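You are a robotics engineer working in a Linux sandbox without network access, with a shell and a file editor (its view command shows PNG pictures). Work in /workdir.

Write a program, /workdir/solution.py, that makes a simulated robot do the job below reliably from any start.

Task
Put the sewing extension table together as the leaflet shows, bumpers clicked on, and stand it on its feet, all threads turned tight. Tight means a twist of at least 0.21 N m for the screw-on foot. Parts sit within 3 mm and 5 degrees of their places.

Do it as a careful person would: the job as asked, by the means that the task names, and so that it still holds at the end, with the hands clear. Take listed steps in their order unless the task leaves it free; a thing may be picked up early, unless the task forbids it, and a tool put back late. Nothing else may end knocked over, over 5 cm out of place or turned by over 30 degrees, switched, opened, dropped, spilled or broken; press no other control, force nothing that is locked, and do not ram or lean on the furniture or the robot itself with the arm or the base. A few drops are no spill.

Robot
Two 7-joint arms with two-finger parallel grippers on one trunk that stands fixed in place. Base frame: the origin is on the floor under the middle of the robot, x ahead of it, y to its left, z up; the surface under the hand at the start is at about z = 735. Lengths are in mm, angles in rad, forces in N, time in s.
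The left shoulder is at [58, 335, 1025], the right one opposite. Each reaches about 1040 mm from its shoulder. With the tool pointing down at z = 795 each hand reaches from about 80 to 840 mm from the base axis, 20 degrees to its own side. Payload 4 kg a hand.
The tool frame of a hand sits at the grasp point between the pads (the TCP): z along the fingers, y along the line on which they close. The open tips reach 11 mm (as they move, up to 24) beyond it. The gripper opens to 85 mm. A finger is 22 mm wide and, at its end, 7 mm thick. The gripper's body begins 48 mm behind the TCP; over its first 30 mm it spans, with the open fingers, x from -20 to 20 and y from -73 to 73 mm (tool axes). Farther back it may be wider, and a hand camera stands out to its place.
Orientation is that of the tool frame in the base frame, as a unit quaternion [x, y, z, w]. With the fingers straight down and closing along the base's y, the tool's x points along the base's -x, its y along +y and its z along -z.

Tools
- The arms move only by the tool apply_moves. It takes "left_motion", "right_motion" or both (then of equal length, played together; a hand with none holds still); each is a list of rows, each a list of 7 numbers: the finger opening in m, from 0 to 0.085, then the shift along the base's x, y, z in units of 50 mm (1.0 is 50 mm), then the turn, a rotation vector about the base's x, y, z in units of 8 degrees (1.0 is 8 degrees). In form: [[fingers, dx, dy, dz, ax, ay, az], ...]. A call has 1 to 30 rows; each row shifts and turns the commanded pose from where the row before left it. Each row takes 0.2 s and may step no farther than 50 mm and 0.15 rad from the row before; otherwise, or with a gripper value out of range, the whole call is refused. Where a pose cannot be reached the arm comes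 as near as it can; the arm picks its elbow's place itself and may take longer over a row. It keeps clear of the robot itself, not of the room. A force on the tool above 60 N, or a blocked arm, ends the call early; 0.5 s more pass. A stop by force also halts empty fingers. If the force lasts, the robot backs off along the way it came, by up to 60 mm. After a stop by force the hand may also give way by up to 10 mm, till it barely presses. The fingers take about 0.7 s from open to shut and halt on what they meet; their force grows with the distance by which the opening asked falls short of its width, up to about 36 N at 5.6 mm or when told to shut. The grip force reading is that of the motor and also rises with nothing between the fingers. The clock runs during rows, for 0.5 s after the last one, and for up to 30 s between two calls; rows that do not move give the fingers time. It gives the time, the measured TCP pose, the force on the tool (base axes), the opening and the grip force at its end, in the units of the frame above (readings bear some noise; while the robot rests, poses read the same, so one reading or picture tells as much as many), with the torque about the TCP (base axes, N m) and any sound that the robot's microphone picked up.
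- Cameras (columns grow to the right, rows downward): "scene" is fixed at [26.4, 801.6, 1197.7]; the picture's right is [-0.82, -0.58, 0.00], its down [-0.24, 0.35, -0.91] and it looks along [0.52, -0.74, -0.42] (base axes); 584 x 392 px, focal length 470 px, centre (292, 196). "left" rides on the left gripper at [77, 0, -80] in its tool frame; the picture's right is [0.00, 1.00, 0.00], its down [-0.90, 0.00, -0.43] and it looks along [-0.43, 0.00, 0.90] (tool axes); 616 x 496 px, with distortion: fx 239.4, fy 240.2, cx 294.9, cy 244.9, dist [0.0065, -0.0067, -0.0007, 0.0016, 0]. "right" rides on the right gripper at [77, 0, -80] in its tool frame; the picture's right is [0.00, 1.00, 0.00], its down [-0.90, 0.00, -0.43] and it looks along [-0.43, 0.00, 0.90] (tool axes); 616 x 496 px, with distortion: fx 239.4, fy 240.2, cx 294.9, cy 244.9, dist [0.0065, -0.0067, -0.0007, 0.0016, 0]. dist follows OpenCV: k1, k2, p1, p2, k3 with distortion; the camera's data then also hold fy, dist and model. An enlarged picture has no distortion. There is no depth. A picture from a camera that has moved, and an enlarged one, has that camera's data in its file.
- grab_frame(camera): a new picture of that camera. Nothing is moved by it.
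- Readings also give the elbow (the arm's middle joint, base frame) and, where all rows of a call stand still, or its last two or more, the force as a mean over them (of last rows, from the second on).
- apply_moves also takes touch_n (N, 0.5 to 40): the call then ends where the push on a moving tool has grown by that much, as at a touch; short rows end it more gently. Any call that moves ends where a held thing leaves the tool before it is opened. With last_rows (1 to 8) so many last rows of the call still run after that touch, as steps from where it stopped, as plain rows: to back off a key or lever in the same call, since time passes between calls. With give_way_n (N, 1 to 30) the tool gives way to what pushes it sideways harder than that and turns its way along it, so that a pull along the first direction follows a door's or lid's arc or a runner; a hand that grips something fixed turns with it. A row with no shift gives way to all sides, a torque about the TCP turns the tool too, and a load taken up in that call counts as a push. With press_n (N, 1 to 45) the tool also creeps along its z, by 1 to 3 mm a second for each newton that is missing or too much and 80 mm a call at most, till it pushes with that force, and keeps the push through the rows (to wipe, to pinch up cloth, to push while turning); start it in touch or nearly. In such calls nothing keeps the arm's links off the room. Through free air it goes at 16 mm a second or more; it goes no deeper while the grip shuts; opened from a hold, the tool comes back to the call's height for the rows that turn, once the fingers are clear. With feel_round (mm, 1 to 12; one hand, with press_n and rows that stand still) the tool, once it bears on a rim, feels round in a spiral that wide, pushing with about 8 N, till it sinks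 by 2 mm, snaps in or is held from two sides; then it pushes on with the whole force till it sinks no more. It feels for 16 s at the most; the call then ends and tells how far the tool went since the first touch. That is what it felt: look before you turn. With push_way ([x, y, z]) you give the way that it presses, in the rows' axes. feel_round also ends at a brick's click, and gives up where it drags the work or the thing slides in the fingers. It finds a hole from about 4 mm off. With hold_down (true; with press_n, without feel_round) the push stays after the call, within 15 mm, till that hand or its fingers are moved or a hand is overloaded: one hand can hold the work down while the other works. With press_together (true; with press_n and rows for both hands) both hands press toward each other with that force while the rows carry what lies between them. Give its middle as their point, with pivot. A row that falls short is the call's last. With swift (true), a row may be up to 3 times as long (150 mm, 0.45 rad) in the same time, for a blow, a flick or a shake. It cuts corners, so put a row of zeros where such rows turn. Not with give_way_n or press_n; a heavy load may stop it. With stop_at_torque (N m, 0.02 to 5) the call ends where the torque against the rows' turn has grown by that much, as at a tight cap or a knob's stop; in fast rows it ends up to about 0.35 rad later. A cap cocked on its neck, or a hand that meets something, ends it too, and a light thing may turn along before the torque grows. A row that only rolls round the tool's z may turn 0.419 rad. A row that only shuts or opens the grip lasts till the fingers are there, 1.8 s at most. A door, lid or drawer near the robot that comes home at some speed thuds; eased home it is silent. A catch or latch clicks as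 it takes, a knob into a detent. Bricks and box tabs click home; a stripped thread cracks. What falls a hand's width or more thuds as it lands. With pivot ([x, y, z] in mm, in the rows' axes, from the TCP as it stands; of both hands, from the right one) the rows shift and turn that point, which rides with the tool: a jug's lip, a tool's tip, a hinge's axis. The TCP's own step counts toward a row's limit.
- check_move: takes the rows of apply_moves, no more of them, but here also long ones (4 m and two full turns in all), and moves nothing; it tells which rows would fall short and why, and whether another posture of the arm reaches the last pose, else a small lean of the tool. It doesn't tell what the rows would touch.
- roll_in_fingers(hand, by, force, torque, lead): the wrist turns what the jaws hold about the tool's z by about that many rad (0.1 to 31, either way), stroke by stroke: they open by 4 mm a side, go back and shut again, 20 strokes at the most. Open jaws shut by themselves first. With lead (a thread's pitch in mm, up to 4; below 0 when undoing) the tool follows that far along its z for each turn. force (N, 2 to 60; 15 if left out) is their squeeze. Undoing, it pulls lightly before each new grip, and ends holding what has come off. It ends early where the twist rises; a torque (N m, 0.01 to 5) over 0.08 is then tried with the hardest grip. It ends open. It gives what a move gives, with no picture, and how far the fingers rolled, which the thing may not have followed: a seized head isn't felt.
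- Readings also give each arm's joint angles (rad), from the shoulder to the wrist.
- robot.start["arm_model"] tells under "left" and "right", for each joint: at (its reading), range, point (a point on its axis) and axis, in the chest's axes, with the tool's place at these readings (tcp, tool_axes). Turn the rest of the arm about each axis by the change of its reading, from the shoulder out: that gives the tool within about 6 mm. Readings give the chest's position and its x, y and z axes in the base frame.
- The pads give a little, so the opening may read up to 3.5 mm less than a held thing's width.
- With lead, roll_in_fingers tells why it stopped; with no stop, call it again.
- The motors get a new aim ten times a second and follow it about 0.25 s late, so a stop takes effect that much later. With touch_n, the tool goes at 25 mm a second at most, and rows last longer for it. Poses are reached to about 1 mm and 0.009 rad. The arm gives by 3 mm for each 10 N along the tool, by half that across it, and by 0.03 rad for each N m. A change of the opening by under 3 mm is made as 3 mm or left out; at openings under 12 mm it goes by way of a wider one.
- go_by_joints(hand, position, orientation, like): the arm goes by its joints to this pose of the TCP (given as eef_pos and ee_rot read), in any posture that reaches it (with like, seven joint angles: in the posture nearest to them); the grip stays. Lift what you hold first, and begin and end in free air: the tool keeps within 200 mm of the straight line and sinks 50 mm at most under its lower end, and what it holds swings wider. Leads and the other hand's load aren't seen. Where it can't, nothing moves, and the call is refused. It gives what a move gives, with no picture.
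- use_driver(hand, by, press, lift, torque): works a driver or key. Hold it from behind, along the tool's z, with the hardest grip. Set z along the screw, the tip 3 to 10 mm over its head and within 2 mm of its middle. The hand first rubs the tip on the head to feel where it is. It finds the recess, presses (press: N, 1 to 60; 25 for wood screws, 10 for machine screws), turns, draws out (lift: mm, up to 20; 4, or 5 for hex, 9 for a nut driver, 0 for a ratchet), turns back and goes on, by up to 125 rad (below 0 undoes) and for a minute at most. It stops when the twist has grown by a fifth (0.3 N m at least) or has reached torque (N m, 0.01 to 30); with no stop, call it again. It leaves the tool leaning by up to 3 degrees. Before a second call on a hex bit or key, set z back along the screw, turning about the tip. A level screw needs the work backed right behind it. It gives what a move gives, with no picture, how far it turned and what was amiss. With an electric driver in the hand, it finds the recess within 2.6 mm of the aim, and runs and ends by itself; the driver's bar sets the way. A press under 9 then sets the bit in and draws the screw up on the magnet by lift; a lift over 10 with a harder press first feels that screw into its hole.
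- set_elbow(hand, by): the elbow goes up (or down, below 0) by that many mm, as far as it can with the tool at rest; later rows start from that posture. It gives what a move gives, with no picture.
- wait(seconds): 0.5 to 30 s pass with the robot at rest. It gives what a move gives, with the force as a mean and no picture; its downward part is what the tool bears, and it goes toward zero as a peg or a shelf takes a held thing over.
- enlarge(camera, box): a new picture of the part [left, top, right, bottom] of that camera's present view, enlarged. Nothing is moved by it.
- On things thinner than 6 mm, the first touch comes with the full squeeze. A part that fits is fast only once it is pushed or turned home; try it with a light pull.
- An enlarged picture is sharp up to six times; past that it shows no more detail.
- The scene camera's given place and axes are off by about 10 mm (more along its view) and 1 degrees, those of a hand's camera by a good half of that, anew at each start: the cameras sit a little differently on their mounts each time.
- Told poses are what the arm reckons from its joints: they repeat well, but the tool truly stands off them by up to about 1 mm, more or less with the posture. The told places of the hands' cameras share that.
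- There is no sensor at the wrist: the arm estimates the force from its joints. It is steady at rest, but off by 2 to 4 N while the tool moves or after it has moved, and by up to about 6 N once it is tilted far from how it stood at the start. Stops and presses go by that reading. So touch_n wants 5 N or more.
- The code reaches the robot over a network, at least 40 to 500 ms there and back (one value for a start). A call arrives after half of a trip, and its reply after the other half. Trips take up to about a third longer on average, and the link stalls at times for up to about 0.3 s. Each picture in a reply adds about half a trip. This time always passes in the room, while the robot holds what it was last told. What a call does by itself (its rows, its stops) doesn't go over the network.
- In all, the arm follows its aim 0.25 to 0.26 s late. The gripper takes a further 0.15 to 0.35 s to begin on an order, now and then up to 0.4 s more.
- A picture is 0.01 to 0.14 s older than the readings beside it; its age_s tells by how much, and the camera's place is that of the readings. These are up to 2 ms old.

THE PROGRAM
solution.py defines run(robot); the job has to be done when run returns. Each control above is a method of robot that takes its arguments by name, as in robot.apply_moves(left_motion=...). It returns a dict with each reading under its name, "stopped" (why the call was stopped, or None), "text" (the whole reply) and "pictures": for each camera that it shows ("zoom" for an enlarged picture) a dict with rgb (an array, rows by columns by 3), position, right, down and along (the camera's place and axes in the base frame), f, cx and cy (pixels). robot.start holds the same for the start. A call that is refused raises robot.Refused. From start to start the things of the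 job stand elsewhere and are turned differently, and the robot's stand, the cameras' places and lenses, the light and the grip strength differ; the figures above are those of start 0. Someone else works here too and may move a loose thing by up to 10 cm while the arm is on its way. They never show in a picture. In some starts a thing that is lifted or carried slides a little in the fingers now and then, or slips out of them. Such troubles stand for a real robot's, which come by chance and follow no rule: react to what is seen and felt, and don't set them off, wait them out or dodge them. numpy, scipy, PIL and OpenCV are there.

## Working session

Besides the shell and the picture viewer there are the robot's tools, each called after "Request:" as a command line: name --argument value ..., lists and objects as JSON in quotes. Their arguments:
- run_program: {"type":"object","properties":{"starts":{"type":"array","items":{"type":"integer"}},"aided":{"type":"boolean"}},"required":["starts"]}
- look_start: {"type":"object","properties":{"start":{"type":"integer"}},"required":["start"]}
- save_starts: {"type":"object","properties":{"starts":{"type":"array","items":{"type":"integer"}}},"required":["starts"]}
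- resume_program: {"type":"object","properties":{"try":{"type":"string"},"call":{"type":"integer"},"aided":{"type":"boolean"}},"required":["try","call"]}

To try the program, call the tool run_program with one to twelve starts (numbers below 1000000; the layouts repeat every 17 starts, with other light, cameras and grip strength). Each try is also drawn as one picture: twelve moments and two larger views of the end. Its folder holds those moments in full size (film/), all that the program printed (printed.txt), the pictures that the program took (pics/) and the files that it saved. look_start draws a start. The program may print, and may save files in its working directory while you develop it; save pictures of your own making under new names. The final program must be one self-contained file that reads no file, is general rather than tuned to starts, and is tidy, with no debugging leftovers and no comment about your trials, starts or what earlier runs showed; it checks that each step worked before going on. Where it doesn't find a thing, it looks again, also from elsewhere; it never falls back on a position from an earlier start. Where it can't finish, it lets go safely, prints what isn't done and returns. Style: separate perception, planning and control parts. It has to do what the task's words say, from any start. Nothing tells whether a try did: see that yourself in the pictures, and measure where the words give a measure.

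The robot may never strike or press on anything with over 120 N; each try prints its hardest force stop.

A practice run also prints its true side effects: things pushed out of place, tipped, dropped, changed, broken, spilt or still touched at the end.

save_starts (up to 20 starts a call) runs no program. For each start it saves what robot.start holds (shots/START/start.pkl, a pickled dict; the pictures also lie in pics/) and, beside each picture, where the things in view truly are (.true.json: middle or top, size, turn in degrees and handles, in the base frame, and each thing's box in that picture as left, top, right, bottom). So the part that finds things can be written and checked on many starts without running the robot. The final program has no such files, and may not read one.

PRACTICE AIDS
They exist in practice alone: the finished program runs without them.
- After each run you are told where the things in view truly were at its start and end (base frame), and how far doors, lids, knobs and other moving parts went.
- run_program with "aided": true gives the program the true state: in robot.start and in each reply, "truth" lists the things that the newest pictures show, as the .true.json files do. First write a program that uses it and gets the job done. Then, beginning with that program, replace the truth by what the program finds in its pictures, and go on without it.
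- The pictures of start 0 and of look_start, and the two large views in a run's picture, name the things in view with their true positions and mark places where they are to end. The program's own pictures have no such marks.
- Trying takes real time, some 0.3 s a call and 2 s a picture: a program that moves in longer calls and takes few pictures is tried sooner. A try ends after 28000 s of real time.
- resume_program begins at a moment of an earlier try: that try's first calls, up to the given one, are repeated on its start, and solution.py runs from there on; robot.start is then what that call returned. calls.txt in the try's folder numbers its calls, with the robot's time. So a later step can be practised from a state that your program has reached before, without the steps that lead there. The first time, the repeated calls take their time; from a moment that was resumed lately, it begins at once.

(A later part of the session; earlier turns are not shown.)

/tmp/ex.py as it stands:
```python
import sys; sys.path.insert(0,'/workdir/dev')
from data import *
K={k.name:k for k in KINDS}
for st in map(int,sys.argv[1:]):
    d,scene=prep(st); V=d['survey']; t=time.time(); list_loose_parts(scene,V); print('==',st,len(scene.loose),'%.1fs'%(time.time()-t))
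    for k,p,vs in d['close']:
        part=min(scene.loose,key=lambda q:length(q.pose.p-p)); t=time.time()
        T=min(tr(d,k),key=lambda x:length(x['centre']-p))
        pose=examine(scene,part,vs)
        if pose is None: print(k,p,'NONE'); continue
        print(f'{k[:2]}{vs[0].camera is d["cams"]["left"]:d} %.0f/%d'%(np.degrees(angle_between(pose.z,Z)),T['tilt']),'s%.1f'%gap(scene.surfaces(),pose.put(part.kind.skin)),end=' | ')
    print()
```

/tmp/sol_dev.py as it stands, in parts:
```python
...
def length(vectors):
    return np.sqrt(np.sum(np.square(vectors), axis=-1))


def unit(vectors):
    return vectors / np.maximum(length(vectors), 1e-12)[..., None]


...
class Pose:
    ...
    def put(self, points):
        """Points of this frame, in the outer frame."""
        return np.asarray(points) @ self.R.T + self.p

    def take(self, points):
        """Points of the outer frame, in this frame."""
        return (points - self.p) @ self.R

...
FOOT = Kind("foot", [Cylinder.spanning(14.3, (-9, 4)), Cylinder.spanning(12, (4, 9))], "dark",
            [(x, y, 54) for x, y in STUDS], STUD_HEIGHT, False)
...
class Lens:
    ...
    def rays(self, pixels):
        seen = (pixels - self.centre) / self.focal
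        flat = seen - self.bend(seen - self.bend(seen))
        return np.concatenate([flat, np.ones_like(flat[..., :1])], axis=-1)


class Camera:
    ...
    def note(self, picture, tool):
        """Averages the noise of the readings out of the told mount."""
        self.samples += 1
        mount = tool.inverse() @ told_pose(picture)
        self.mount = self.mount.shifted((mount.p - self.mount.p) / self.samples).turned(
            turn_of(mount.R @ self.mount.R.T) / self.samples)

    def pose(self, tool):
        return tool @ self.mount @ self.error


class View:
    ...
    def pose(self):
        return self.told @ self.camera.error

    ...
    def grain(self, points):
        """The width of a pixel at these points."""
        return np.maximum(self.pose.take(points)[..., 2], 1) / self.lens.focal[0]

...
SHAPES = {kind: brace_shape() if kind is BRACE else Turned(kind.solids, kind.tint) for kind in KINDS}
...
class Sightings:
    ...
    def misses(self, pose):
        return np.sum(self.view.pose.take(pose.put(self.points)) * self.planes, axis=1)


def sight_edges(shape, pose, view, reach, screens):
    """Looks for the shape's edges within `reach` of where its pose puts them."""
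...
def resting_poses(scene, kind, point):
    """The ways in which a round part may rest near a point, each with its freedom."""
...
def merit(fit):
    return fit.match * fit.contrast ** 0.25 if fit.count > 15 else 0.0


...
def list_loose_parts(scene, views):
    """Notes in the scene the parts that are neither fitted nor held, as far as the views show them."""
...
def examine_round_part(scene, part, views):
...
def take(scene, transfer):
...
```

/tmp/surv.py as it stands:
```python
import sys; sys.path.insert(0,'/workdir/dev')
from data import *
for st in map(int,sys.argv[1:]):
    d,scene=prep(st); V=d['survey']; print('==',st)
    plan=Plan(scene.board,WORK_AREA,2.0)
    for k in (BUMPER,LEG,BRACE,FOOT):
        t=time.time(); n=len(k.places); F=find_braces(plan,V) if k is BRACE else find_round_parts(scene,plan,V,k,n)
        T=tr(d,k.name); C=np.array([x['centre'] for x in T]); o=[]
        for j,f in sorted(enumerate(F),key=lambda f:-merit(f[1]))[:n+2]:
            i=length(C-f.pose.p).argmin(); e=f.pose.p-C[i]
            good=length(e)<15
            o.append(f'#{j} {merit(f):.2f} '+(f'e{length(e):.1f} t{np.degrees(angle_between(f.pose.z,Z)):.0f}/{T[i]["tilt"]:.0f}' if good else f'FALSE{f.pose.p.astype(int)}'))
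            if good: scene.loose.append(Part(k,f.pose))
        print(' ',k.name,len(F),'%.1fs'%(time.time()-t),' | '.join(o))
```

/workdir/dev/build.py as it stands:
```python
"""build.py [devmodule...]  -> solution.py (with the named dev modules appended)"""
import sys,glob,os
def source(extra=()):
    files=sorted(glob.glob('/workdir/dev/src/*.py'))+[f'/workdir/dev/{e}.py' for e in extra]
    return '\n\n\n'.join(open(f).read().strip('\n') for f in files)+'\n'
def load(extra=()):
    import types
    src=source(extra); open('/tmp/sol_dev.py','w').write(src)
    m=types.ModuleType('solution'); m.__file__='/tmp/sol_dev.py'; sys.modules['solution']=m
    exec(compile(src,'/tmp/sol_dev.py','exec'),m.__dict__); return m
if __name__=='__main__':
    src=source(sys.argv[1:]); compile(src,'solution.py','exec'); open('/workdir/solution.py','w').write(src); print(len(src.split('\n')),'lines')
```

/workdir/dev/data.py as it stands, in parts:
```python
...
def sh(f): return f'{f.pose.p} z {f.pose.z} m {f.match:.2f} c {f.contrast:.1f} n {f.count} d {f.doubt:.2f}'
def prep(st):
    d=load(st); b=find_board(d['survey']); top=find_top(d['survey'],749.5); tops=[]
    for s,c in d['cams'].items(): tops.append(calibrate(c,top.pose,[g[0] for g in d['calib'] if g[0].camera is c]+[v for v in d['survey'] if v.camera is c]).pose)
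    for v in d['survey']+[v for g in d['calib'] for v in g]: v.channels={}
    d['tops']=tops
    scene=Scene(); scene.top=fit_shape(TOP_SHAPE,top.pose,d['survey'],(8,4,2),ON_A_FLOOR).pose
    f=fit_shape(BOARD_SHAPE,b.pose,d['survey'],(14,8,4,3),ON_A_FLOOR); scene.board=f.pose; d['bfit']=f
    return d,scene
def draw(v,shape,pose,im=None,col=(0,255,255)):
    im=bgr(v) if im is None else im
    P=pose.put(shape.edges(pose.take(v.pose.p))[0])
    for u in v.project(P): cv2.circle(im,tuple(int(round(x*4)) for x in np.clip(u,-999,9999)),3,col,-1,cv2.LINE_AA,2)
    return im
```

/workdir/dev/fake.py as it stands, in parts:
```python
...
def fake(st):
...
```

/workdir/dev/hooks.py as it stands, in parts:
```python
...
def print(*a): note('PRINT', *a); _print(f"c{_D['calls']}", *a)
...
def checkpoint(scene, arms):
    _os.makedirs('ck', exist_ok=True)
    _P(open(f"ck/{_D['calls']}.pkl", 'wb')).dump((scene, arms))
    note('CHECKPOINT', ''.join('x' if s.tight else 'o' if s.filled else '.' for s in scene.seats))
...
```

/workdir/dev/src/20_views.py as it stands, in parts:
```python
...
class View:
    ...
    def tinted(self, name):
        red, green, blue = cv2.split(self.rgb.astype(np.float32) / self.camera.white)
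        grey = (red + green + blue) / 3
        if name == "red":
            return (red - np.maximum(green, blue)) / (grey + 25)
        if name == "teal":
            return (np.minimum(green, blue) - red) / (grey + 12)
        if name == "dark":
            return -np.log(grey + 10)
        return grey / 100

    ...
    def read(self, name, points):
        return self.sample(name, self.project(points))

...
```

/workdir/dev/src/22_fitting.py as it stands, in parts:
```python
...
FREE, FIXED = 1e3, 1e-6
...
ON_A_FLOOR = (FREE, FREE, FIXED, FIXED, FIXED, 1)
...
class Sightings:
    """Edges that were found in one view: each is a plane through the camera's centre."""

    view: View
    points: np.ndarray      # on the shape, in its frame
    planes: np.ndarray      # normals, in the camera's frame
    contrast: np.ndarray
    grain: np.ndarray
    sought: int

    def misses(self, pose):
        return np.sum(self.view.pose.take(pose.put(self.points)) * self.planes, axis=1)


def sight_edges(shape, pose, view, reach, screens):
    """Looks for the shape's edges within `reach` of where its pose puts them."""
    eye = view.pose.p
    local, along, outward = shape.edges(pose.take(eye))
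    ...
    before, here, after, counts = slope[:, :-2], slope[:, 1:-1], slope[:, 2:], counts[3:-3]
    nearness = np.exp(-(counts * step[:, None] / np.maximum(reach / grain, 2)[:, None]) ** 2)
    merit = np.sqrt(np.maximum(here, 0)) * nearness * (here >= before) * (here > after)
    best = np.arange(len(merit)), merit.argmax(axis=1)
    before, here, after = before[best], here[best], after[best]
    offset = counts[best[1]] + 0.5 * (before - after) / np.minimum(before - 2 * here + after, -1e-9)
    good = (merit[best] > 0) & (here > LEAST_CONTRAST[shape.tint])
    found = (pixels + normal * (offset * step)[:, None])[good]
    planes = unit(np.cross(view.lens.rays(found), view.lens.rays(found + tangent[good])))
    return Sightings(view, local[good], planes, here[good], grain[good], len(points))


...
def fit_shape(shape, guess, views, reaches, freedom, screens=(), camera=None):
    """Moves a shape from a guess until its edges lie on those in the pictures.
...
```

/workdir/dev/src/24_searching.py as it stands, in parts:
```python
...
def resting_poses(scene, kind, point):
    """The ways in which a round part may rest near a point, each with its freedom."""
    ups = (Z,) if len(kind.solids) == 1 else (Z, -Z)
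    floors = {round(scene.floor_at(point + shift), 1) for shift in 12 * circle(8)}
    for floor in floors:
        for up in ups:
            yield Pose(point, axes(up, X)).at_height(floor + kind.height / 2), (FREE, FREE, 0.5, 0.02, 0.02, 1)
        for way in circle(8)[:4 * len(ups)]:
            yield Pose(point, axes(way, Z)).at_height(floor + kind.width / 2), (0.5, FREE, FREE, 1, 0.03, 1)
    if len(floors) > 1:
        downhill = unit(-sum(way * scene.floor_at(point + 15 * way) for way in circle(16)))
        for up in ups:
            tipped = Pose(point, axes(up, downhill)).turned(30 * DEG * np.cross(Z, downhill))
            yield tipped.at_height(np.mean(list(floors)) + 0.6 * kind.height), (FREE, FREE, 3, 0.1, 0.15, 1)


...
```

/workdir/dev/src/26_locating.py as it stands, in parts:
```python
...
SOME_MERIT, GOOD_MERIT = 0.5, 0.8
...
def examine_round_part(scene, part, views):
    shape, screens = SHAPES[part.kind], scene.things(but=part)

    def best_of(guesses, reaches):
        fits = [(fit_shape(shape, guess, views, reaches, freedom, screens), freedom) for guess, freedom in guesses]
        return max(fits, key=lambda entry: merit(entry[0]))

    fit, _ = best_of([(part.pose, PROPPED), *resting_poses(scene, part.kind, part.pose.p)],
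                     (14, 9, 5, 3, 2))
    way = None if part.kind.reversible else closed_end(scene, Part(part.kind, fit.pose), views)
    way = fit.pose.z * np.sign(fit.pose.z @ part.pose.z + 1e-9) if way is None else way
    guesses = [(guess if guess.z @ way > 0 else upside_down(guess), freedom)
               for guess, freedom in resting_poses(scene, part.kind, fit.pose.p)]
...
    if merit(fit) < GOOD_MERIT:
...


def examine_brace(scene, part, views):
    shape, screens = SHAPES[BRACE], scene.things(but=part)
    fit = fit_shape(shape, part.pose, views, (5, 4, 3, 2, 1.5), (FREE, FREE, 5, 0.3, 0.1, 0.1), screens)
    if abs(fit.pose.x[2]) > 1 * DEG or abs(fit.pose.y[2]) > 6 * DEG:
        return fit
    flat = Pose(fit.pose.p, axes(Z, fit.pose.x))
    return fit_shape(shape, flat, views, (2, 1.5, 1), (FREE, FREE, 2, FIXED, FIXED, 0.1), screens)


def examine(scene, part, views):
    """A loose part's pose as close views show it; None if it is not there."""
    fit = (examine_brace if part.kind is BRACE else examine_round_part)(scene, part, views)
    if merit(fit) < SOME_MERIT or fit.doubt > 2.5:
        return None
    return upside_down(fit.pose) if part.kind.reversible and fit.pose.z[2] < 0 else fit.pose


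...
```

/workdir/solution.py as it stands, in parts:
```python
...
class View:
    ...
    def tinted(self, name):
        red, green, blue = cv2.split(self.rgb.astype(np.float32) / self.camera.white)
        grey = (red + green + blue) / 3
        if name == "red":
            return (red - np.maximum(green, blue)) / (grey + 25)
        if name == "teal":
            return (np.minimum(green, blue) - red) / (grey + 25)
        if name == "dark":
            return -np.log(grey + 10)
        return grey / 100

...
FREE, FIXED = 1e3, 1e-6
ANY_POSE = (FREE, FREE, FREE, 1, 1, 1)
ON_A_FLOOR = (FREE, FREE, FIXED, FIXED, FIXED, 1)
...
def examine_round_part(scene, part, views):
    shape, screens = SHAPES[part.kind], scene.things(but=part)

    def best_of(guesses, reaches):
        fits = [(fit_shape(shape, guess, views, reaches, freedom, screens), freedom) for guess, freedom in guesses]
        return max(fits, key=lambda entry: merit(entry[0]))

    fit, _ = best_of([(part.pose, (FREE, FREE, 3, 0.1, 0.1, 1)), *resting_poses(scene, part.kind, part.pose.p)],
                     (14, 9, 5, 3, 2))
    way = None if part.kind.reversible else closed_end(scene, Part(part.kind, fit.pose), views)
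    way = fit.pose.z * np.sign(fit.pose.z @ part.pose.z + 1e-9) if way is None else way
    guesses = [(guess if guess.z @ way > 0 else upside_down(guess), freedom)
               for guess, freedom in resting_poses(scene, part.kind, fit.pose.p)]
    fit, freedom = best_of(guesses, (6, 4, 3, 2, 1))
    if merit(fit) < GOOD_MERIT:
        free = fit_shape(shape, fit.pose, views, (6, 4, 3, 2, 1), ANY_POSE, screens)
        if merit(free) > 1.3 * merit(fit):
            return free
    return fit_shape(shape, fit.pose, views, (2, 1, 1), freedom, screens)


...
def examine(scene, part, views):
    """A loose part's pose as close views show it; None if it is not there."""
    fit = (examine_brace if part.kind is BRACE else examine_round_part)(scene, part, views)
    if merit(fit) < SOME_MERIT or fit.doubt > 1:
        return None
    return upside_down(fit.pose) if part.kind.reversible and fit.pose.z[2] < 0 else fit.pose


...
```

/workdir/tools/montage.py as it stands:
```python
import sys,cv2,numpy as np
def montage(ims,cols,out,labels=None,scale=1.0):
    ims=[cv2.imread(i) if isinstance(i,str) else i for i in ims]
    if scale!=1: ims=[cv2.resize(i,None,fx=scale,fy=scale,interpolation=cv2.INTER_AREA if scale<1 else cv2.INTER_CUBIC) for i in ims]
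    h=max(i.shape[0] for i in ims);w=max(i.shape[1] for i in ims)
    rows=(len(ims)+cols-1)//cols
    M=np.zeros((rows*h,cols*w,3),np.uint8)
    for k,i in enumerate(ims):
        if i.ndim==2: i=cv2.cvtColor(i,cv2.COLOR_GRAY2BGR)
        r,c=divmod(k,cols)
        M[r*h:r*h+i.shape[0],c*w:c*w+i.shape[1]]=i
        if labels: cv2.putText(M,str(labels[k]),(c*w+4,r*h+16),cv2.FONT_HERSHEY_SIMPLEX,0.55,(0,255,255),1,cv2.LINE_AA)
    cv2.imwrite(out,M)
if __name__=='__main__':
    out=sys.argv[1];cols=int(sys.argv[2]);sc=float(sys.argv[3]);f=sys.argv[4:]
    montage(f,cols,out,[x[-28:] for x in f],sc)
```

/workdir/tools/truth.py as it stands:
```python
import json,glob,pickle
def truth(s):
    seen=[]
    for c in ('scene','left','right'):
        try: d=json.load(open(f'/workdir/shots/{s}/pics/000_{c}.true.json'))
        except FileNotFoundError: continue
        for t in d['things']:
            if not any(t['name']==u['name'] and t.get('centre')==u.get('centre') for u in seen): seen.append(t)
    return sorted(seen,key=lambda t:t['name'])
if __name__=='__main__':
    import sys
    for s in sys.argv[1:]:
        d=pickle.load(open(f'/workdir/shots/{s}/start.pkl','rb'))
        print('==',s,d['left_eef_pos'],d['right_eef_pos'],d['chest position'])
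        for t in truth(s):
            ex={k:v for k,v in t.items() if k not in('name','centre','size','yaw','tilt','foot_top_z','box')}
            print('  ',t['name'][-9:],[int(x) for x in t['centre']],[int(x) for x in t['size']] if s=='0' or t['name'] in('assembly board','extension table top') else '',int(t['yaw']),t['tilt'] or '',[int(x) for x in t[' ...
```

View /workdir/view/m.png

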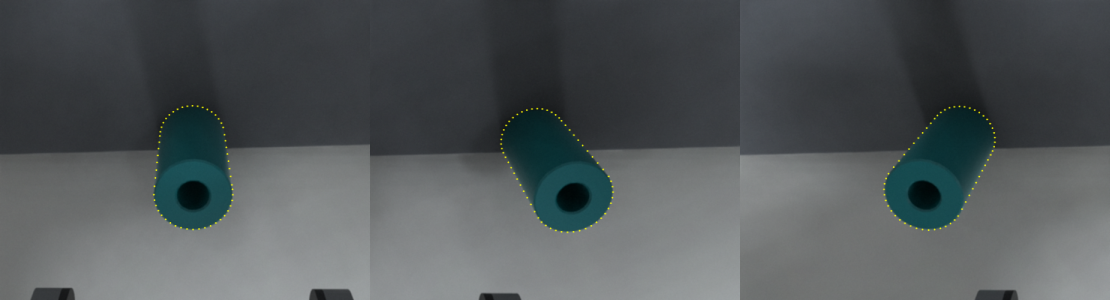

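```bash
cd /workdir; python3 - <<'E'
p='dev/src/20_views.py'; s=open(p).read()
s=s.replace("(np.minimum(green, blue) - red) / (grey + 25)","(np.minimum(green, blue) - red) / (grey + 12)")
open(p,'w').write(s)
p='dev/src/26_locating.py'; s=open(p).read()
a=s.index("    fit, freedom = best_of(guesses"); b=s.index("def examine_brace")
s=s[:a]+'''    fit, freedom = best_of(guesses, (6, 4, 3, 2))
    if merit(fit) < GOOD_MERIT:
        free = fit_shape(shape, fit.pose, views, (6, 4, 3, 2), PROPPED, screens)
        if merit(free) > 1.5 * merit(fit):
            fit, freedom = free, PROPPED
    return fit_shape(shape, fit.pose, views, (2, 1.5), freedom, screens)


'''+s[b:]
s=s.replace("best_of([(part.pose, (FREE, FREE, 3, 0.1, 0.1, 1)),","best_of([(part.pose, PROPPED),")
s=s.replace("or fit.doubt > 1:","or fit.doubt > 2.5:")
open(p,'w').write(s)
p='dev/src/22_fitting.py'; s=open(p).read()
s=s.replace("ANY_POSE = (FREE, FREE, FREE, 1, 1, 1)","PROPPED = (5, 5, 5, 0.3, 0.3, 1)")
open(p,'w').write(s)
E
grep -n ANY_POSE dev/src/*.py; python3 /tmp/ex.py 0 13 > /tmp/p1.txt 2>&1 & python3 /tmp/ex.py 9 6 > /tmp/p2.txt 2>&1; wait; cat /tmp/p1.txt /tmp/p2.txt; python3 dev/build.py hooks
```

```text
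== 0 12 7.7s
le1 0/0 s0.1 | le1 0/0 s-0.2 | fo1 0/0 s-0.0 | fo1 0/0 s-0.3 | bu1 0/0 s-0.1 | fo0 0/0 s-0.4 | bu0 0/0 s-0.8 | le0 0/0 s-1.4 | le0 0/0 s-0.7 | br0 0/0 s-1.4 | fo0 28/27 s-2.1 | 
== 13 12 8.5s
br1 0/0 s-0.2 | fo1 0/0 s0.0 | bu1 89/90 s0.1 | le1 0/0 s-0.1 | foot [669. 412. 753.] NONE
br1 0/0 s-0.2 | le1 0/0 s0.2 | fo0 0/0 s-0.3 | le0 0/0 s-0.3 | bu0 0/0 s-0.6 | fo0 0/0 s-0.4 | le0 0/0 s-0.5 | 
== 9 12 7.5s
le1 0/0 s-0.1 | le1 0/0 s-0.1 | fo1 0/0 s-0.3 | fo1 0/0 s-0.1 | le1 90/90 s-0.7 | le1 0/0 s-0.6 | bu0 0/0 s-0.6 | fo0 0/0 s-0.7 | fo0 0/0 s-0.7 | br0 0/0 s-1.2 | bu0 0/0 s-0.8 | 
== 6 12 8.0s
le1 0/0 s-0.3 | fo1 0/0 s-0.2 | fo1 0/0 s-0.3 | br1 0/0 s-0.5 | le1 0/0 s0.2 | br0 0/0 s-0.6 | fo0 0/0 s-0.2 | le0 0/0 s-0.8 | fo0 0/0 s-0.1 | le0 0/0 s-0.3 | 
2217 lines
```

```bash
cd /workdir; cat > /tmp/e2.py <<'E'
import sys; sys.path.insert(0,'/workdir/dev')
from data import *
d,scene=prep(13); V=d['survey']; list_loose_parts(scene,V)
k,p,vs=[c for c in d['close'] if c[0]=='foot' and c[1][1]>400][0]
part=min(scene.loose,key=lambda q:length(q.pose.p-p)); print(part.pose.p,part.pose.z)
for g,fr in [(part.pose,PROPPED),*resting_poses(scene,FOOT,part.pose.p)]: print(sh(fit_shape(SHAPES[FOOT],g,vs,(14,9,5,3,2),fr)))
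f=examine_round_part(scene,part,vs); print('final',sh(f))
montage([draw(v,SHAPES[FOOT],f.pose) for v in vs],3,'/workdir/view/m.png',scale=.6)
E
python3 /tmp/e2.py
```

```text
[668.88 412.21 753.37] [0. 0. 1.]
[668.68 411.63 753.24] z [0.02 0.03 1.  ] m 0.74 c 3.0 n 105 d 0.93
[668.52 411.67 753.01] z [0. 0. 1.] m 0.74 c 3.1 n 104 d 0.49
[670.31 410.61 752.68] z [ 0. -0. -1.] m 0.50 c 1.2 n 66 d 0.52
[672.65 411.23 758.1 ] z [1.   0.04 0.  ] m 0.28 c 0.3 n 52 d 0.50
[673.06 411.67 758.18] z [0.73 0.68 0.02] m 0.35 c 0.5 n 66 d 0.48
[670.87 410.41 758.19] z [0.05 1.   0.  ] m 0.22 c 0.2 n 41 d 0.50
[669.86 410.79 758.07] z [-0.72  0.69 -0.01] m 0.36 c 0.6 n 64 d 0.52
[670.29 410.76 758.11] z [-1.    0.07 -0.02] m 0.33 c 0.4 n 59 d 0.52
[670.77 410.78 758.12] z [-0.7  -0.71 -0.  ] m 0.26 c 0.3 n 49 d 0.50
[671.23 408.15 758.15] z [ 0.01 -1.    0.01] m 0.26 c 0.3 n 48 d 0.49
[671.77 410.09 758.19] z [ 0.7  -0.72  0.01] m 0.26 c 0.3 n 48 d 0.51
final [668.64 411.68 753.  ] z [-0. -0.  1.] m 0.23 c 0.2 n 32 d 0.41
```

View /workdir/view/m.png

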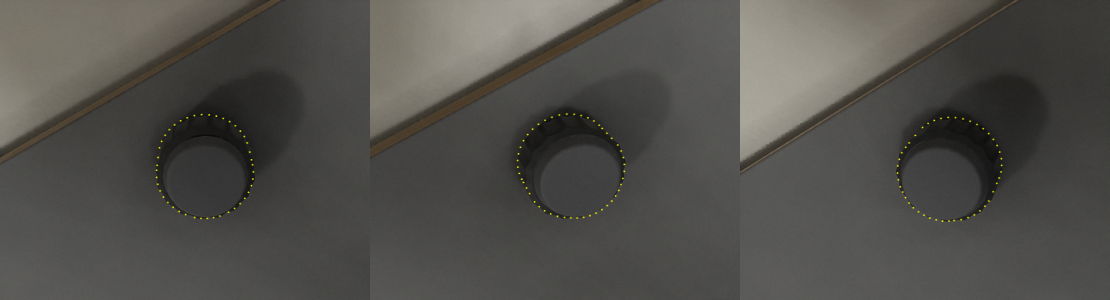

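```bash
cd /workdir; cat >> /tmp/e2.py <<'E'
fr=(FREE,FREE,.5,.02,.02,1)
for r in (4,3,2.5,2,1.5,1):
    print(r,sh(fit_shape(SHAPES[FOOT],f.pose,vs,(r,),fr)),[ (len(s.points),np.median(s.contrast).round(2),np.median(abs(s.misses(f.pose))).round(2)) for s in [sight_edges(SHAPES[FOOT],f.pose,v,r,[]) for v in vs]],vs[0].grain(p))
E
python3 /tmp/e2.py | tail -6
```

```text
4 [668.59 411.61 753.  ] z [-0.  0.  1.] m 0.49 c 1.3 n 67 d 0.56 [(44, np.float32(0.45), np.float64(0.5)), (46, np.float32(0.48), np.float64(0.39)), (44, np.float32(0.52), np.float64(0.46))] 0.1802825349007054
3 [668.62 411.63 753.01] z [-0.  0.  1.] m 0.75 c 3.2 n 103 d 0.52 [(44, np.float32(0.45), np.float64(0.35)), (48, np.float32(0.43), np.float64(0.28)), (45, np.float32(0.48), np.float64(0.32))] 0.1802825349007054
2.5 [668.63 411.63 753.02] z [-0.  0.  1.] m 0.73 c 3.0 n 101 d 0.48 [(44, np.float32(0.44), np.float64(0.3)), (47, np.float32(0.45), np.float64(0.3)), (45, np.float32(0.47), np.float64(0.26))] 0.1802825349007054
2 [668.65 411.66 753.01] z [-0.  0.  1.] m 0.24 c 0.2 n 33 d 0.45 [(43, np.float32(0.46), np.float64(0.28)), (47, np.float32(0.4), np.float64(0.24)), (45, np.float32(0.44), np.float64(0.21))] 0.1802825349007054
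1.5 [668.65 411.67 753.01] z [-0.  0.  1.] m 0.85 c 3.7 n 117 d 0.42 [(43, np.float32(0.45), np.float64(0.26)), (47, np.float32(0.37), np.float64(0.26)), (44, np.float32(0.43), np.float64(0.15))] 0.1802825349007054
1 [668.64 411.69 753.02] z [-0. -0.  1.] m 0.86 c 3.5 n 119 d 0.37 [(43, np.float32(0.42), np.float64(0.22)), (47, np.float32(0.33), np.float64(0.24)), (44, np.float32(0.41), np.float64(0.14))] 0.1802825349007054
```

```bash
cd /workdir; python3 - <<'E'
p='dev/src/24_searching.py'; s=open(p).read()
s=s.replace("(FREE, FREE, 0.5, 0.02, 0.02, 1)","(FREE, FREE, 0.5, 0.02, 0.02, FIXED)").replace("(0.5, FREE, FREE, 1, 0.03, 1)","(0.5, FREE, FREE, 1, 0.03, FIXED)").replace("(FREE, FREE, 3, 0.1, 0.15, 1)","(FREE, FREE, 3, 0.1, 0.15, FIXED)")
open(p,'w').write(s)
p='dev/src/22_fitting.py'; s=open(p).read()
s=s.replace("PROPPED = (5, 5, 5, 0.3, 0.3, 1)","PROPPED = (5, 5, 5, 0.3, 0.3, FIXED)")
open(p,'w').write(s)
E
(python3 /tmp/ex.py 0 13;python3 /tmp/surv.py 0 13) > /tmp/p1.txt 2>&1 & (python3 /tmp/ex.py 9 6; python3 /tmp/surv.py 9 6) > /tmp/p2.txt 2>&1; wait; cat /tmp/p1.txt /tmp/p2.txt | cut -c1-200; python3 dev/build.py hooks
```

```text
== 0 10 7.2s
le1 1/0 s-0.2 | le1 1/0 s-0.4 | fo1 0/0 s-0.1 | fo1 0/0 s-0.4 | bumper [394. 473. 743.] NONE
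fo0 1/0 s-0.6 | bu0 1/0 s-0.7 | leg [ 398. -301.  767.] NONE
le0 1/0 s-0.8 | br0 0/0 s-1.4 | fo0 28/27 s-2.0 | 
== 13 12 7.8s
br1 0/0 s-0.2 | fo1 0/0 s0.1 | bu1 88/90 s-0.1 | le1 0/0 s-0.1 | fo1 0/0 s0.0 | br1 0/0 s-0.2 | le1 1/0 s-0.0 | fo0 1/0 s-0.5 | le0 1/0 s-0.6 | bu0 2/0 s-0.7 | fo0 0/0 s-0.5 | le0 1/0 s-0.6 | 
== 0
  bumper 2 0.5s #0 0.54 e1.5 t90/0 | #1 0.40 e1.9 t0/0
  leg 12 1.8s #2 1.04 e1.1 t2/0 | #3 0.90 e0.9 t1/0 | #1 0.61 e0.8 t1/0 | #0 0.48 e0.9 t2/0 | #4 0.04 FALSE[288  51 758] | #7 0.04 FALSE[264 -45 746]
  brace 14 1.4s #0 1.90 e1.3 t4/0 | #1 1.69 e1.1 t13/15 | #13 0.72 FALSE[ 776 -105  749] | #5 0.54 FALSE[770   1 750]
  foot 12 3.9s #2 1.34 e1.2 t0/0 | #3 1.24 e0.5 t0/0 | #1 1.06 e3.7 t33/27 | #0 0.86 e1.2 t180/0 | #7 0.32 FALSE[496 -14 757] | #10 0.27 FALSE[ 331 -212  749]
== 13
  bumper 2 0.6s #0 0.96 e0.7 t1/0 | #1 0.74 e2.6 t45/90
  leg 12 1.9s #2 1.18 e1.1 t2/0 | #3 1.15 e0.5 t1/0 | #1 0.93 e0.9 t2/0 | #0 0.87 e3.0 t3/0 | #4 0.07 FALSE[266  53 758] | #5 0.06 FALSE[266 -59 745]
  brace 5 1.3s #1 2.27 e0.7 t3/0 | #0 1.97 e0.3 t3/0 | #4 0.27 FALSE[732 126 742] | #2 0.26 FALSE[737  96 748]
  foot 12 4.1s #0 1.55 e0.4 t0/0 | #2 1.46 e1.1 t0/0 | #3 1.40 e0.8 t0/0 | #1 1.39 e2.4 t21/0 | #10 0.19 FALSE[678 -39 760] | #8 0.17 FALSE[781 -33 749]
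== 9 8 7.8s
le1 1/0 s-0.4 | le1 1/0 s-0.3 | fo1 0/0 s-0.3 | fo1 0/0 s-0.1 | le1 0/90 s-0.0 | leg [466. 538. 767.] NONE
bumper [ 346. -321.  743.] NONE
fo0 0/0 s-0.8 | fo0 0/0 s-0.9 | br0 0/0 s-1.2 | bumper [221. 215. 752.] NONE

== 6 11 7.5s
le1 1/0 s-0.5 | fo1 0/0 s0.0 | fo1 1/0 s-0.2 | br1 0/0 s-0.5 | leg [255. 418. 758.] NONE
br0 0/0 s-0.6 | fo0 1/0 s-0.3 | le0 1/0 s-0.9 | fo0 1/0 s-0.3 | le0 1/0 s-0.5 | 
== 9
  bumper 2 0.7s #0 0.50 e2.8 t0/0 | #1 0.32 e1.3 t89/0
  leg 5 1.1s #2 0.90 e0.4 t2/0 | #1 0.79 e0.3 t1/0 | #0 0.39 e2.4 t89/90 | #3 0.26 e10.0 t1/0 | #4 0.04 FALSE[659  82 746]
  brace 8 1.4s #0 2.06 e2.0 t3/0 | #1 1.85 e1.4 t1/0 | #7 0.44 FALSE[634 -29 745] | #5 0.33 FALSE[620  85 741]
  foot 12 4.1s #3 1.09 e0.8 t0/0 | #2 1.06 e0.7 t180/0 | #0 1.02 e2.2 t149/0 | #1 0.91 e0.4 t0/0 | #11 0.27 FALSE[181 412 749] | #9 0.21 FALSE[604 178 749]
== 6
  bumper 3 0.7s #1 0.77 e1.1 t0/0 | #0 0.75 e1.2 t0/0 | #2 0.04 FALSE[179 389 743]
  leg 12 1.7s #3 1.08 e0.7 t1/0 | #0 1.04 e1.9 t2/0 | #1 1.04 e1.5 t1/0 | #2 0.48 e2.6 t1/0 | #6 0.11 FALSE[176 278 745] | #8 0.11 FALSE[173 354 746]
  brace 19 1.7s #1 2.17 e0.9 t2/0 | #2 1.64 e0.5 t0/0 | #16 0.58 FALSE[174 233 739] | #12 0.52 FALSE[193 249 745]
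  foot 12 3.6s #3 1.48 e0.6 t0/0 | #0 1.36 e0.9 t0/0 | #1 1.32 e0.3 t0/0 | #2 1.24 e0.2 t0/0 | #5 0.46 FALSE[184 419 749] | #6 0.42 FALSE[183 350 749]
2217 lines
```

```bash
cd /workdir; python3 - <<'E'
p='dev/src/22_fitting.py'; s=open(p).read()
s=s.replace('''    sought: int

    def misses(self, pose):
        return np.sum(self.view.pose.take(pose.put(self.points)) * self.planes, axis=1)
''','''    sought: int
    swells: bool            # whether blur may have made the whole outline a pixel wider or narrower

    def misses(self, pose):
        misses = np.sum(self.view.pose.take(pose.put(self.points)) * self.planes, axis=1)
        if self.swells and len(misses):
            misses -= np.clip(np.mean(np.percentile(misses, (25, 50, 75))), -self.grain, self.grain)
        return misses
''')
s=s.replace('''    planes = unit(np.cross(view.lens.rays(found), view.lens.rays(found + tangent[good])))
    return Sightings(view, local[good], planes, here[good], grain[good], len(points))''','''    planes = unit(np.cross(view.lens.rays(found), view.lens.rays(found + normal[good, ::-1] * (1, -1))))
    return Sightings(view, local[good], planes, here[good], grain[good], len(points), isinstance(shape, Turned))''')
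open(p,'w').write(s)
E
(python3 /tmp/ex.py 0 13;python3 /tmp/surv.py 0 13) > /tmp/p1.txt 2>&1 & (python3 /tmp/ex.py 9 6; python3 /tmp/surv.py 9 6) > /tmp/p2.txt 2>&1; wait; cat /tmp/p1.txt /tmp/p2.txt | grep -v brace | cut -c1-170
```

```text
== 0 12 7.7s
le1 0/0 s0.1 | le1 0/0 s-0.2 | fo1 0/0 s-0.1 | fo1 0/0 s-0.3 | bu1 1/0 s-0.7 | fo0 0/0 s-0.4 | bu0 1/0 s-0.9 | le0 0/0 s-1.4 | le0 0/0 s-0.7 | br0 0/0 s-1.4 | fo0 28/27 s
== 13 12 8.7s
br1 0/0 s-0.2 | fo1 0/0 s-0.0 | bu1 89/90 s0.1 | le1 0/0 s-0.0 | fo1 0/0 s-0.1 | br1 0/0 s-0.2 | le1 0/0 s0.3 | fo0 0/0 s-0.3 | le0 0/0 s-0.5 | bu0 1/0 s-0.9 | fo0 0/0 s-
== 0
  bumper 2 0.6s #1 1.57 e0.3 t0/0 | #0 1.39 e0.8 t0/0
  leg 12 1.9s #2 1.64 e0.9 t0/0 | #3 1.47 e1.0 t0/0 | #1 1.43 e0.6 t1/0 | #0 1.36 e0.4 t1/0 | #7 0.05 FALSE[267 -57 746] | #5 0.04 FALSE[320 125 745]
  foot 12 4.1s #1 1.76 e1.6 t26/27 | #0 1.74 e0.8 t0/0 | #2 1.62 e1.1 t0/0 | #3 1.53 e0.9 t0/0 | #7 0.35 FALSE[496 -14 758] | #4 0.34 FALSE[793 110 749]
== 13
  bumper 2 0.6s #0 1.58 e1.3 t0/0 | #1 1.13 e0.6 t90/90
  leg 12 2.0s #2 1.67 e1.2 t0/0 | #3 1.65 e1.0 t1/0 | #0 1.59 e1.4 t0/0 | #1 1.57 e0.9 t0/0 | #5 0.08 FALSE[262 -58 745] | #4 0.07 FALSE[266  54 757]
  foot 12 4.7s #1 1.61 e1.4 t0/0 | #0 1.58 e0.5 t0/0 | #2 1.52 e0.9 t0/0 | #3 1.40 e0.8 t0/0 | #8 0.28 FALSE[781 -33 749] | #9 0.20 FALSE[499  -6 763]
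== 9 12 7.5s
le1 0/0 s-0.1 | le1 0/0 s-0.1 | fo1 0/0 s-0.4 | fo1 0/0 s-0.1 | le1 90/90 s-0.8 | le1 0/0 s-0.4 | bu0 1/0 s-0.9 | fo0 0/0 s-0.7 | fo0 0/0 s-0.8 | br0 0/0 s-1.2 | bu0 1/0 
== 6 12 8.4s
le1 0/0 s-0.3 | fo1 0/0 s-0.2 | fo1 0/0 s-0.3 | br1 0/0 s-0.5 | le1 0/0 s0.1 | br0 0/0 s-0.6 | fo0 0/0 s-0.2 | le0 0/0 s-0.8 | fo0 0/0 s-0.1 | le0 0/0 s-0.3 | 
== 9
  bumper 2 0.8s #0 0.99 e0.8 t0/0 | #1 0.99 e0.6 t1/0
  leg 5 1.2s #2 1.38 e0.3 t0/0 | #0 1.31 e1.1 t90/90 | #1 1.28 e0.7 t0/0 | #3 1.06 e0.9 t2/0 | #4 0.07 FALSE[671  66 745]
  foot 12 4.6s #0 1.32 e1.3 t0/0 | #2 1.25 e0.8 t180/0 | #3 1.17 e1.0 t0/0 | #1 1.13 e0.3 t0/0 | #11 0.40 FALSE[182 412 749] | #4 0.24 FALSE[659  68 749]
== 6
  bumper 3 0.7s #0 1.65 e0.7 t0/0 | #1 1.58 e0.3 t0/0 | #2 0.04 FALSE[181 394 742]
  leg 12 1.8s #3 1.51 e0.3 t0/0 | #0 1.46 e1.2 t0/0 | #2 1.45 e0.8 t1/0 | #1 1.42 e1.4 t0/0 | #5 0.18 FALSE[177 418 758] | #6 0.10 FALSE[187 269 746]
  foot 12 4.2s #3 1.55 e0.6 t0/0 | #0 1.54 e0.7 t0/0 | #1 1.40 e0.2 t0/0 | #2 1.30 e0.3 t0/0 | #6 0.53 FALSE[183 354 749] | #5 0.50 FALSE[178 424 743]
```

```bash
cd /workdir; python3 dev/build.py hooks
```

```text
2221 lines
```

Request:
run_program --starts '[0,4,13,9]'

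```text
start 0: the program ran to its end; ended at 86 s after 45 calls; force stops 0; side effects: none; picture: runs/012_start0/film.png
truly, at the start (base frame, mm): extension table top middle [530.0, 50.0, 778.0], turned -90.0 degrees; table brace middle [711.0, 239.0, 745.0], turned -84.0 degrees; table brace middle [530.0, -155.0, 748.0], turned 1.0 degrees; table leg middle [555.0, 341.0, 767.0], turned 58.0 degrees; table leg middle [450.0, -229.0, 767.0], turned -110.0 degrees; table leg middle [473.0, 247.0, 767.0], turned 11.0 degrees; table leg middle [398.0, -301.0, 767.0], turned 149.0 degrees; red bumper middle [394.0, 473.0, 743.0], turned 176.0 degrees; red bumper middle [542.0, -326.0, 752.0], turned 128.0 degrees; screw-on foot middle [377.0, 367.0, 753.0], turned 148.0 degrees; screw-on foot middle [489.0, -389.0, 744.0], turned 76.0 degrees; screw-on foot middle [672.0, 410.0, 753.0], turned 88.0 degrees; screw-on foot middle [709.0, -134.0, 750.0], turned 46.0 degrees; assembly board middle [530.0, 50.0, 739.0], turned -90.0 degrees; leaflet middle [880.0, -45.0, 868.0], turned -84.0 degrees
truly, at the end (base frame, mm): extension table top middle [530.0, 50.0, 778.0], turned -90.0 degrees; table brace middle [711.0, 239.0, 745.0], turned -84.0 degrees; table brace middle [530.0, -155.0, 748.0], turned 1.0 degrees; table leg middle [555.0, 341.0, 767.0], turned 58.0 degrees; table leg middle [450.0, -229.0, 767.0], turned -110.0 degrees; table leg middle [473.0, 247.0, 767.0], turned 11.0 degrees; table leg middle [398.0, -301.0, 767.0], turned 149.0 degrees; red bumper middle [394.0, 473.0, 743.0], turned 176.0 degrees; red bumper middle [542.0, -326.0, 752.0], turned 128.0 degrees; screw-on foot middle [377.0, 367.0, 753.0], turned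 148.0 degrees; screw-on foot middle [489.0, -389.0, 744.0], turned 76.0 degrees; screw-on foot middle [672.0, 410.0, 753.0], turned 88.0 degrees; screw-on foot middle [709.0, -134.0, 750.0], turned 46.0 degrees; assembly board middle [530.0, 50.0, 739.0], turned -90.0 degrees; leaflet middle [880.0, -45.0, 868.0], turned -84.0 degrees
c45 Not done: the left hand was stopped on its way: it found no way there; nothing moved.

start 4: the program ran to its end; ended at 1853 s after 942 calls; force stops 0; side effects: ext bumper1 is still touched; picture: runs/012_start4/film.png
truly, at the start (base frame, mm): extension table top middle [490.0, 94.0, 778.0], turned -91.0 degrees; table brace middle [494.0, 299.0, 748.0], turned -2.0 degrees; table brace middle [486.0, -111.0, 748.0], turned 0.0 degrees; table leg middle [545.0, 463.0, 767.0], turned -78.0 degrees; table leg middle [346.0, -24.0, 767.0], turned 142.0 degrees; table leg middle [492.0, 445.0, 767.0], turned -37.0 degrees; table leg middle [502.0, -184.0, 767.0], turned 139.0 degrees; red bumper middle [349.0, 158.0, 752.0], turned -144.0 degrees; red bumper middle [630.0, 7.0, 752.0], turned -172.0 degrees; screw-on foot middle [434.0, 541.0, 744.0], turned 73.0 degrees; screw-on foot middle [338.0, -167.0, 753.0], turned -115.0 degrees; screw-on foot middle [378.0, 431.0, 753.0], turned -134.0 degrees; screw-on foot middle [375.0, -255.0, 753.0], turned 101.0 degrees; assembly board middle [490.0, 94.0, 739.0], turned -91.0 degrees; leaflet middle [816.0, 168.0, 868.0], turned -84.0 degrees
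truly, at the end (base frame, mm): extension table top middle [491.0, 95.0, 778.0], turned -91.0 degrees; table brace middle [494.0, 299.0, 748.0], turned -2.0 degrees; table brace middle [486.0, -111.0, 748.0], turned 0.0 degrees; table leg middle [545.0, 463.0, 767.0], turned -78.0 degrees; table leg middle [346.0, -24.0, 767.0], turned 142.0 degrees; table leg middle [492.0, 445.0, 767.0], turned -37.0 degrees; table leg middle [502.0, -184.0, 767.0], turned 139.0 degrees; red bumper middle [462.0, 58.0, 758.0], turned 125.0 degrees; red bumper middle [518.0, 56.0, 775.0], turned 148.0 degrees; screw-on foot middle [434.0, 541.0, 744.0], turned 73.0 degrees; screw-on foot middle [338.0, -167.0, 753.0], turned -115.0 degrees; screw-on foot middle [378.0, 431.0, 753.0], turned -134.0 degrees; screw-on foot middle [375.0, -255.0, 753.0], turned 101.0 degrees; assembly board middle [490.0, 94.0, 739.0], turned -91.0 degrees; leaflet middle [816.0, 168.0, 868.0], turned -84.0 degrees
c114 Looking again: the top is not in sight.
c148 Looking again: the top is not in sight.
c182 Looking again: the top is not in sight.
c214 Looking again: the top is not in sight.
c248 Looking again: the top is not in sight.
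c282 Looking again: the top is not in sight.
c316 Looking again: the top is not in sight.
c350 Looking again: the top is not in sight.
c383 Looking again: the top is not in sight.
c416 Looking again: the top is not in sight.
c449 Looking again: the top is not in sight.
c482 Looking again: the top is not in sight.
c515 Looking again: the top is not in sight.
c548 Looking again: the top is not in sight.
c581 Looking again: the top is not in sight.
c614 Looking again: the top is not in sight.
c645 Looking again: the top is not in sight.
c678 Looking again: the top is not in sight.
c711 Looking again: the top is not in sight.
c744 Looking again: the top is not in sight.
c777 Looking again: the top is not in sight.
c810 Looking again: the top is not in sight.
c843 Looking again: the top is not in sight.
c876 Looking again: the top is not in sight.
c909 Looking again: the top is not in sight.
c942 Looking again: the top is not in sight.
c942 Not done: too many setbacks, the last being that the top is not in sight.

start 13: the program ran to its end; ended at 113 s after 78 calls; force stops 0; side effects: none; picture: runs/012_start13/film.png
truly, at the start (base frame, mm): extension table top middle [596.0, 105.0, 778.0], turned 81.0 degrees; table brace middle [367.0, 467.0, 748.0], turned -87.0 degrees; table brace middle [368.0, 23.0, 748.0], turned 92.0 degrees; table leg middle [589.0, 345.0, 767.0], turned 168.0 degrees; table leg middle [586.0, -245.0, 767.0], turned 60.0 degrees; table leg middle [479.0, 522.0, 767.0], turned -98.0 degrees; table leg middle [603.0, -169.0, 767.0], turned 80.0 degrees; red bumper middle [709.0, 325.0, 744.0], turned 88.0 degrees; red bumper middle [533.0, -237.0, 752.0], turned 24.0 degrees; screw-on foot middle [377.0,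 232.0, 753.0], turned -136.0 degrees; screw-on foot middle [660.0, -247.0, 753.0], turned 98.0 degrees; screw-on foot middle [669.0, 412.0, 753.0], turned 76.0 degrees; screw-on foot middle [554.0, -169.0, 753.0], turned 81.0 degrees; assembly board middle [530.0, 150.0, 739.0], turned -90.0 degrees
truly, at the end (base frame, mm): extension table top middle [596.0, 105.0, 778.0], turned 81.0 degrees; table brace middle [367.0, 467.0, 748.0], turned -87.0 degrees; table brace middle [368.0, 23.0, 748.0], turned 92.0 degrees; table leg middle [589.0, 345.0, 767.0], turned 168.0 degrees; table leg middle [586.0, -245.0, 767.0], turned 60.0 degrees; table leg middle [479.0, 522.0, 767.0], turned -98.0 degrees; table leg middle [603.0, -169.0, 767.0], turned 80.0 degrees; red bumper middle [709.0, 325.0, 744.0], turned 88.0 degrees; red bumper middle [533.0, -237.0, 752.0], turned 24.0 degrees; screw-on foot middle [377.0, 232.0, 753.0], turned -136.0 degrees; screw-on foot middle [660.0, -247.0, 753.0], turned 98.0 degrees; screw-on foot middle [669.0, 412.0, 753.0], turned 76.0 degrees; screw-on foot middle [554.0, -169.0, 753.0], turned 81.0 degrees
c78 Not done: the board and the top were not found.

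start 9: the program ran to its end; ended at 2060 s after 1027 calls; force stops 0; side effects: ext brace1 is still touched; picture: runs/012_start9/film.png
truly, at the start (base frame, mm): extension table top middle [391.0, 140.0, 778.0], turned -88.0 degrees; table brace middle [253.0, 468.0, 748.0], turned -86.0 degrees; table brace middle [397.0, -65.0, 748.0], turned 3.0 degrees; table leg middle [466.0, 538.0, 767.0], turned 48.0 degrees; table leg middle [530.0, 109.0, 767.0], turned 155.0 degrees; table leg middle [580.0, 522.0, 745.0], turned 87.0 degrees; table leg middle [529.0, 14.0, 767.0], turned 180.0 degrees; red bumper middle [221.0, 215.0, 752.0], turned 74.0 degrees; red bumper middle [346.0, -321.0, 743.0], turned 16.0 degrees; screw-on foot middle [548.0, 473.0, 753.0], turned -87.0 degrees; screw-on foot middle [333.0, -207.0, 753.0], turned 67.0 degrees; screw-on foot middle [482.0, 402.0, 753.0], turned 64.0 degrees; screw-on foot middle [525.0, -125.0, 753.0], turned -96.0 degrees; assembly board middle [391.0, 140.0, 739.0], turned -88.0 degrees; leaflet middle [720.0, 74.0, 868.0], turned -81.0 degrees; short slat middle [535.0, 906.0, 765.0], turned 0.0 degrees
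truly, at the end (base frame, mm): extension table top middle [394.0, 148.0, 778.0], turned -88.0 degrees; table brace middle [340.0, 124.0, 761.0], turned 98.0 degrees; table brace middle [479.0, 151.0, 822.0], turned 92.0 degrees; table leg middle [466.0, 538.0, 767.0], turned 48.0 degrees; table leg middle [530.0, 109.0, 767.0], turned 155.0 degrees; table leg middle [580.0, 522.0, 745.0], turned 87.0 degrees; table leg middle [529.0, 14.0, 767.0], turned 180.0 degrees; red bumper middle [367.0, 109.0, 758.0], turned 93.0 degrees; red bumper middle [423.0, 111.0, 758.0], turned 157.0 degrees; screw-on foot middle [548.0, 473.0, 753.0], turned -87.0 degrees; screw-on foot middle [333.0, -207.0, 753.0], turned 67.0 degrees; screw-on foot middle [482.0, 402.0, 753.0], turned 64.0 degrees; screw-on foot middle [525.0, -125.0, 753.0], turned -96.0 degrees; assembly board middle [391.0, 141.0, 739.0], turned -88.0 degrees; leaflet middle [720.0, 74.0, 868.0], turned -81.0 degrees
c139 Looking again: the top is not in sight.
c170 Looking again: the top is not in sight.
c200 Looking again: the brace slid in the fingers.
c249 Looking again: the top is not in sight.
c283 Looking again: the top is not in sight.
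c317 Looking again: the top is not in sight.
c351 Looking again: the top is not in sight.
c381 Looking again: the left hand was stopped on its way: stopped (left hand): the held thing left the tool; the commanded pose is now the measured one.
c442 Looking again: the top is not in sight.
c457 Looking again: the left hand was stopped on its way: stopped (left hand): the held thing left the tool; the commanded pose is now the measured one.
c503 Looking again: the top is not in sight.
c531 Looking again: the brace slipped out of the fingers.
c577 Looking again: the top is not in sight.
c607 Looking again: the brace slid in the fingers.
c634 Looking again: the brace slipped out of the fingers.
c680 Looking again: the top is not in sight.
c710 Looking again: the brace slid in the fingers.
c738 Looking again: the left hand was stopped on its way: stopped (left hand): the held thing left the tool; the commanded pose is now the measured one.
c784 Looking again: the top is not in sight.
c817 Looking again: the top is not in sight.
c850 Looking again: the top is not in sight.
c883 Looking again: the top is not in sight.
c920 Looking again: the top is not in sight.
c948 Looking again: the brace slipped out of the fingers.
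c994 Looking again: the top is not in sight.
c1027 Looking again: the top is not in sight.
c1027 Not done: too many setbacks, the last being that the top is not in sight.
```

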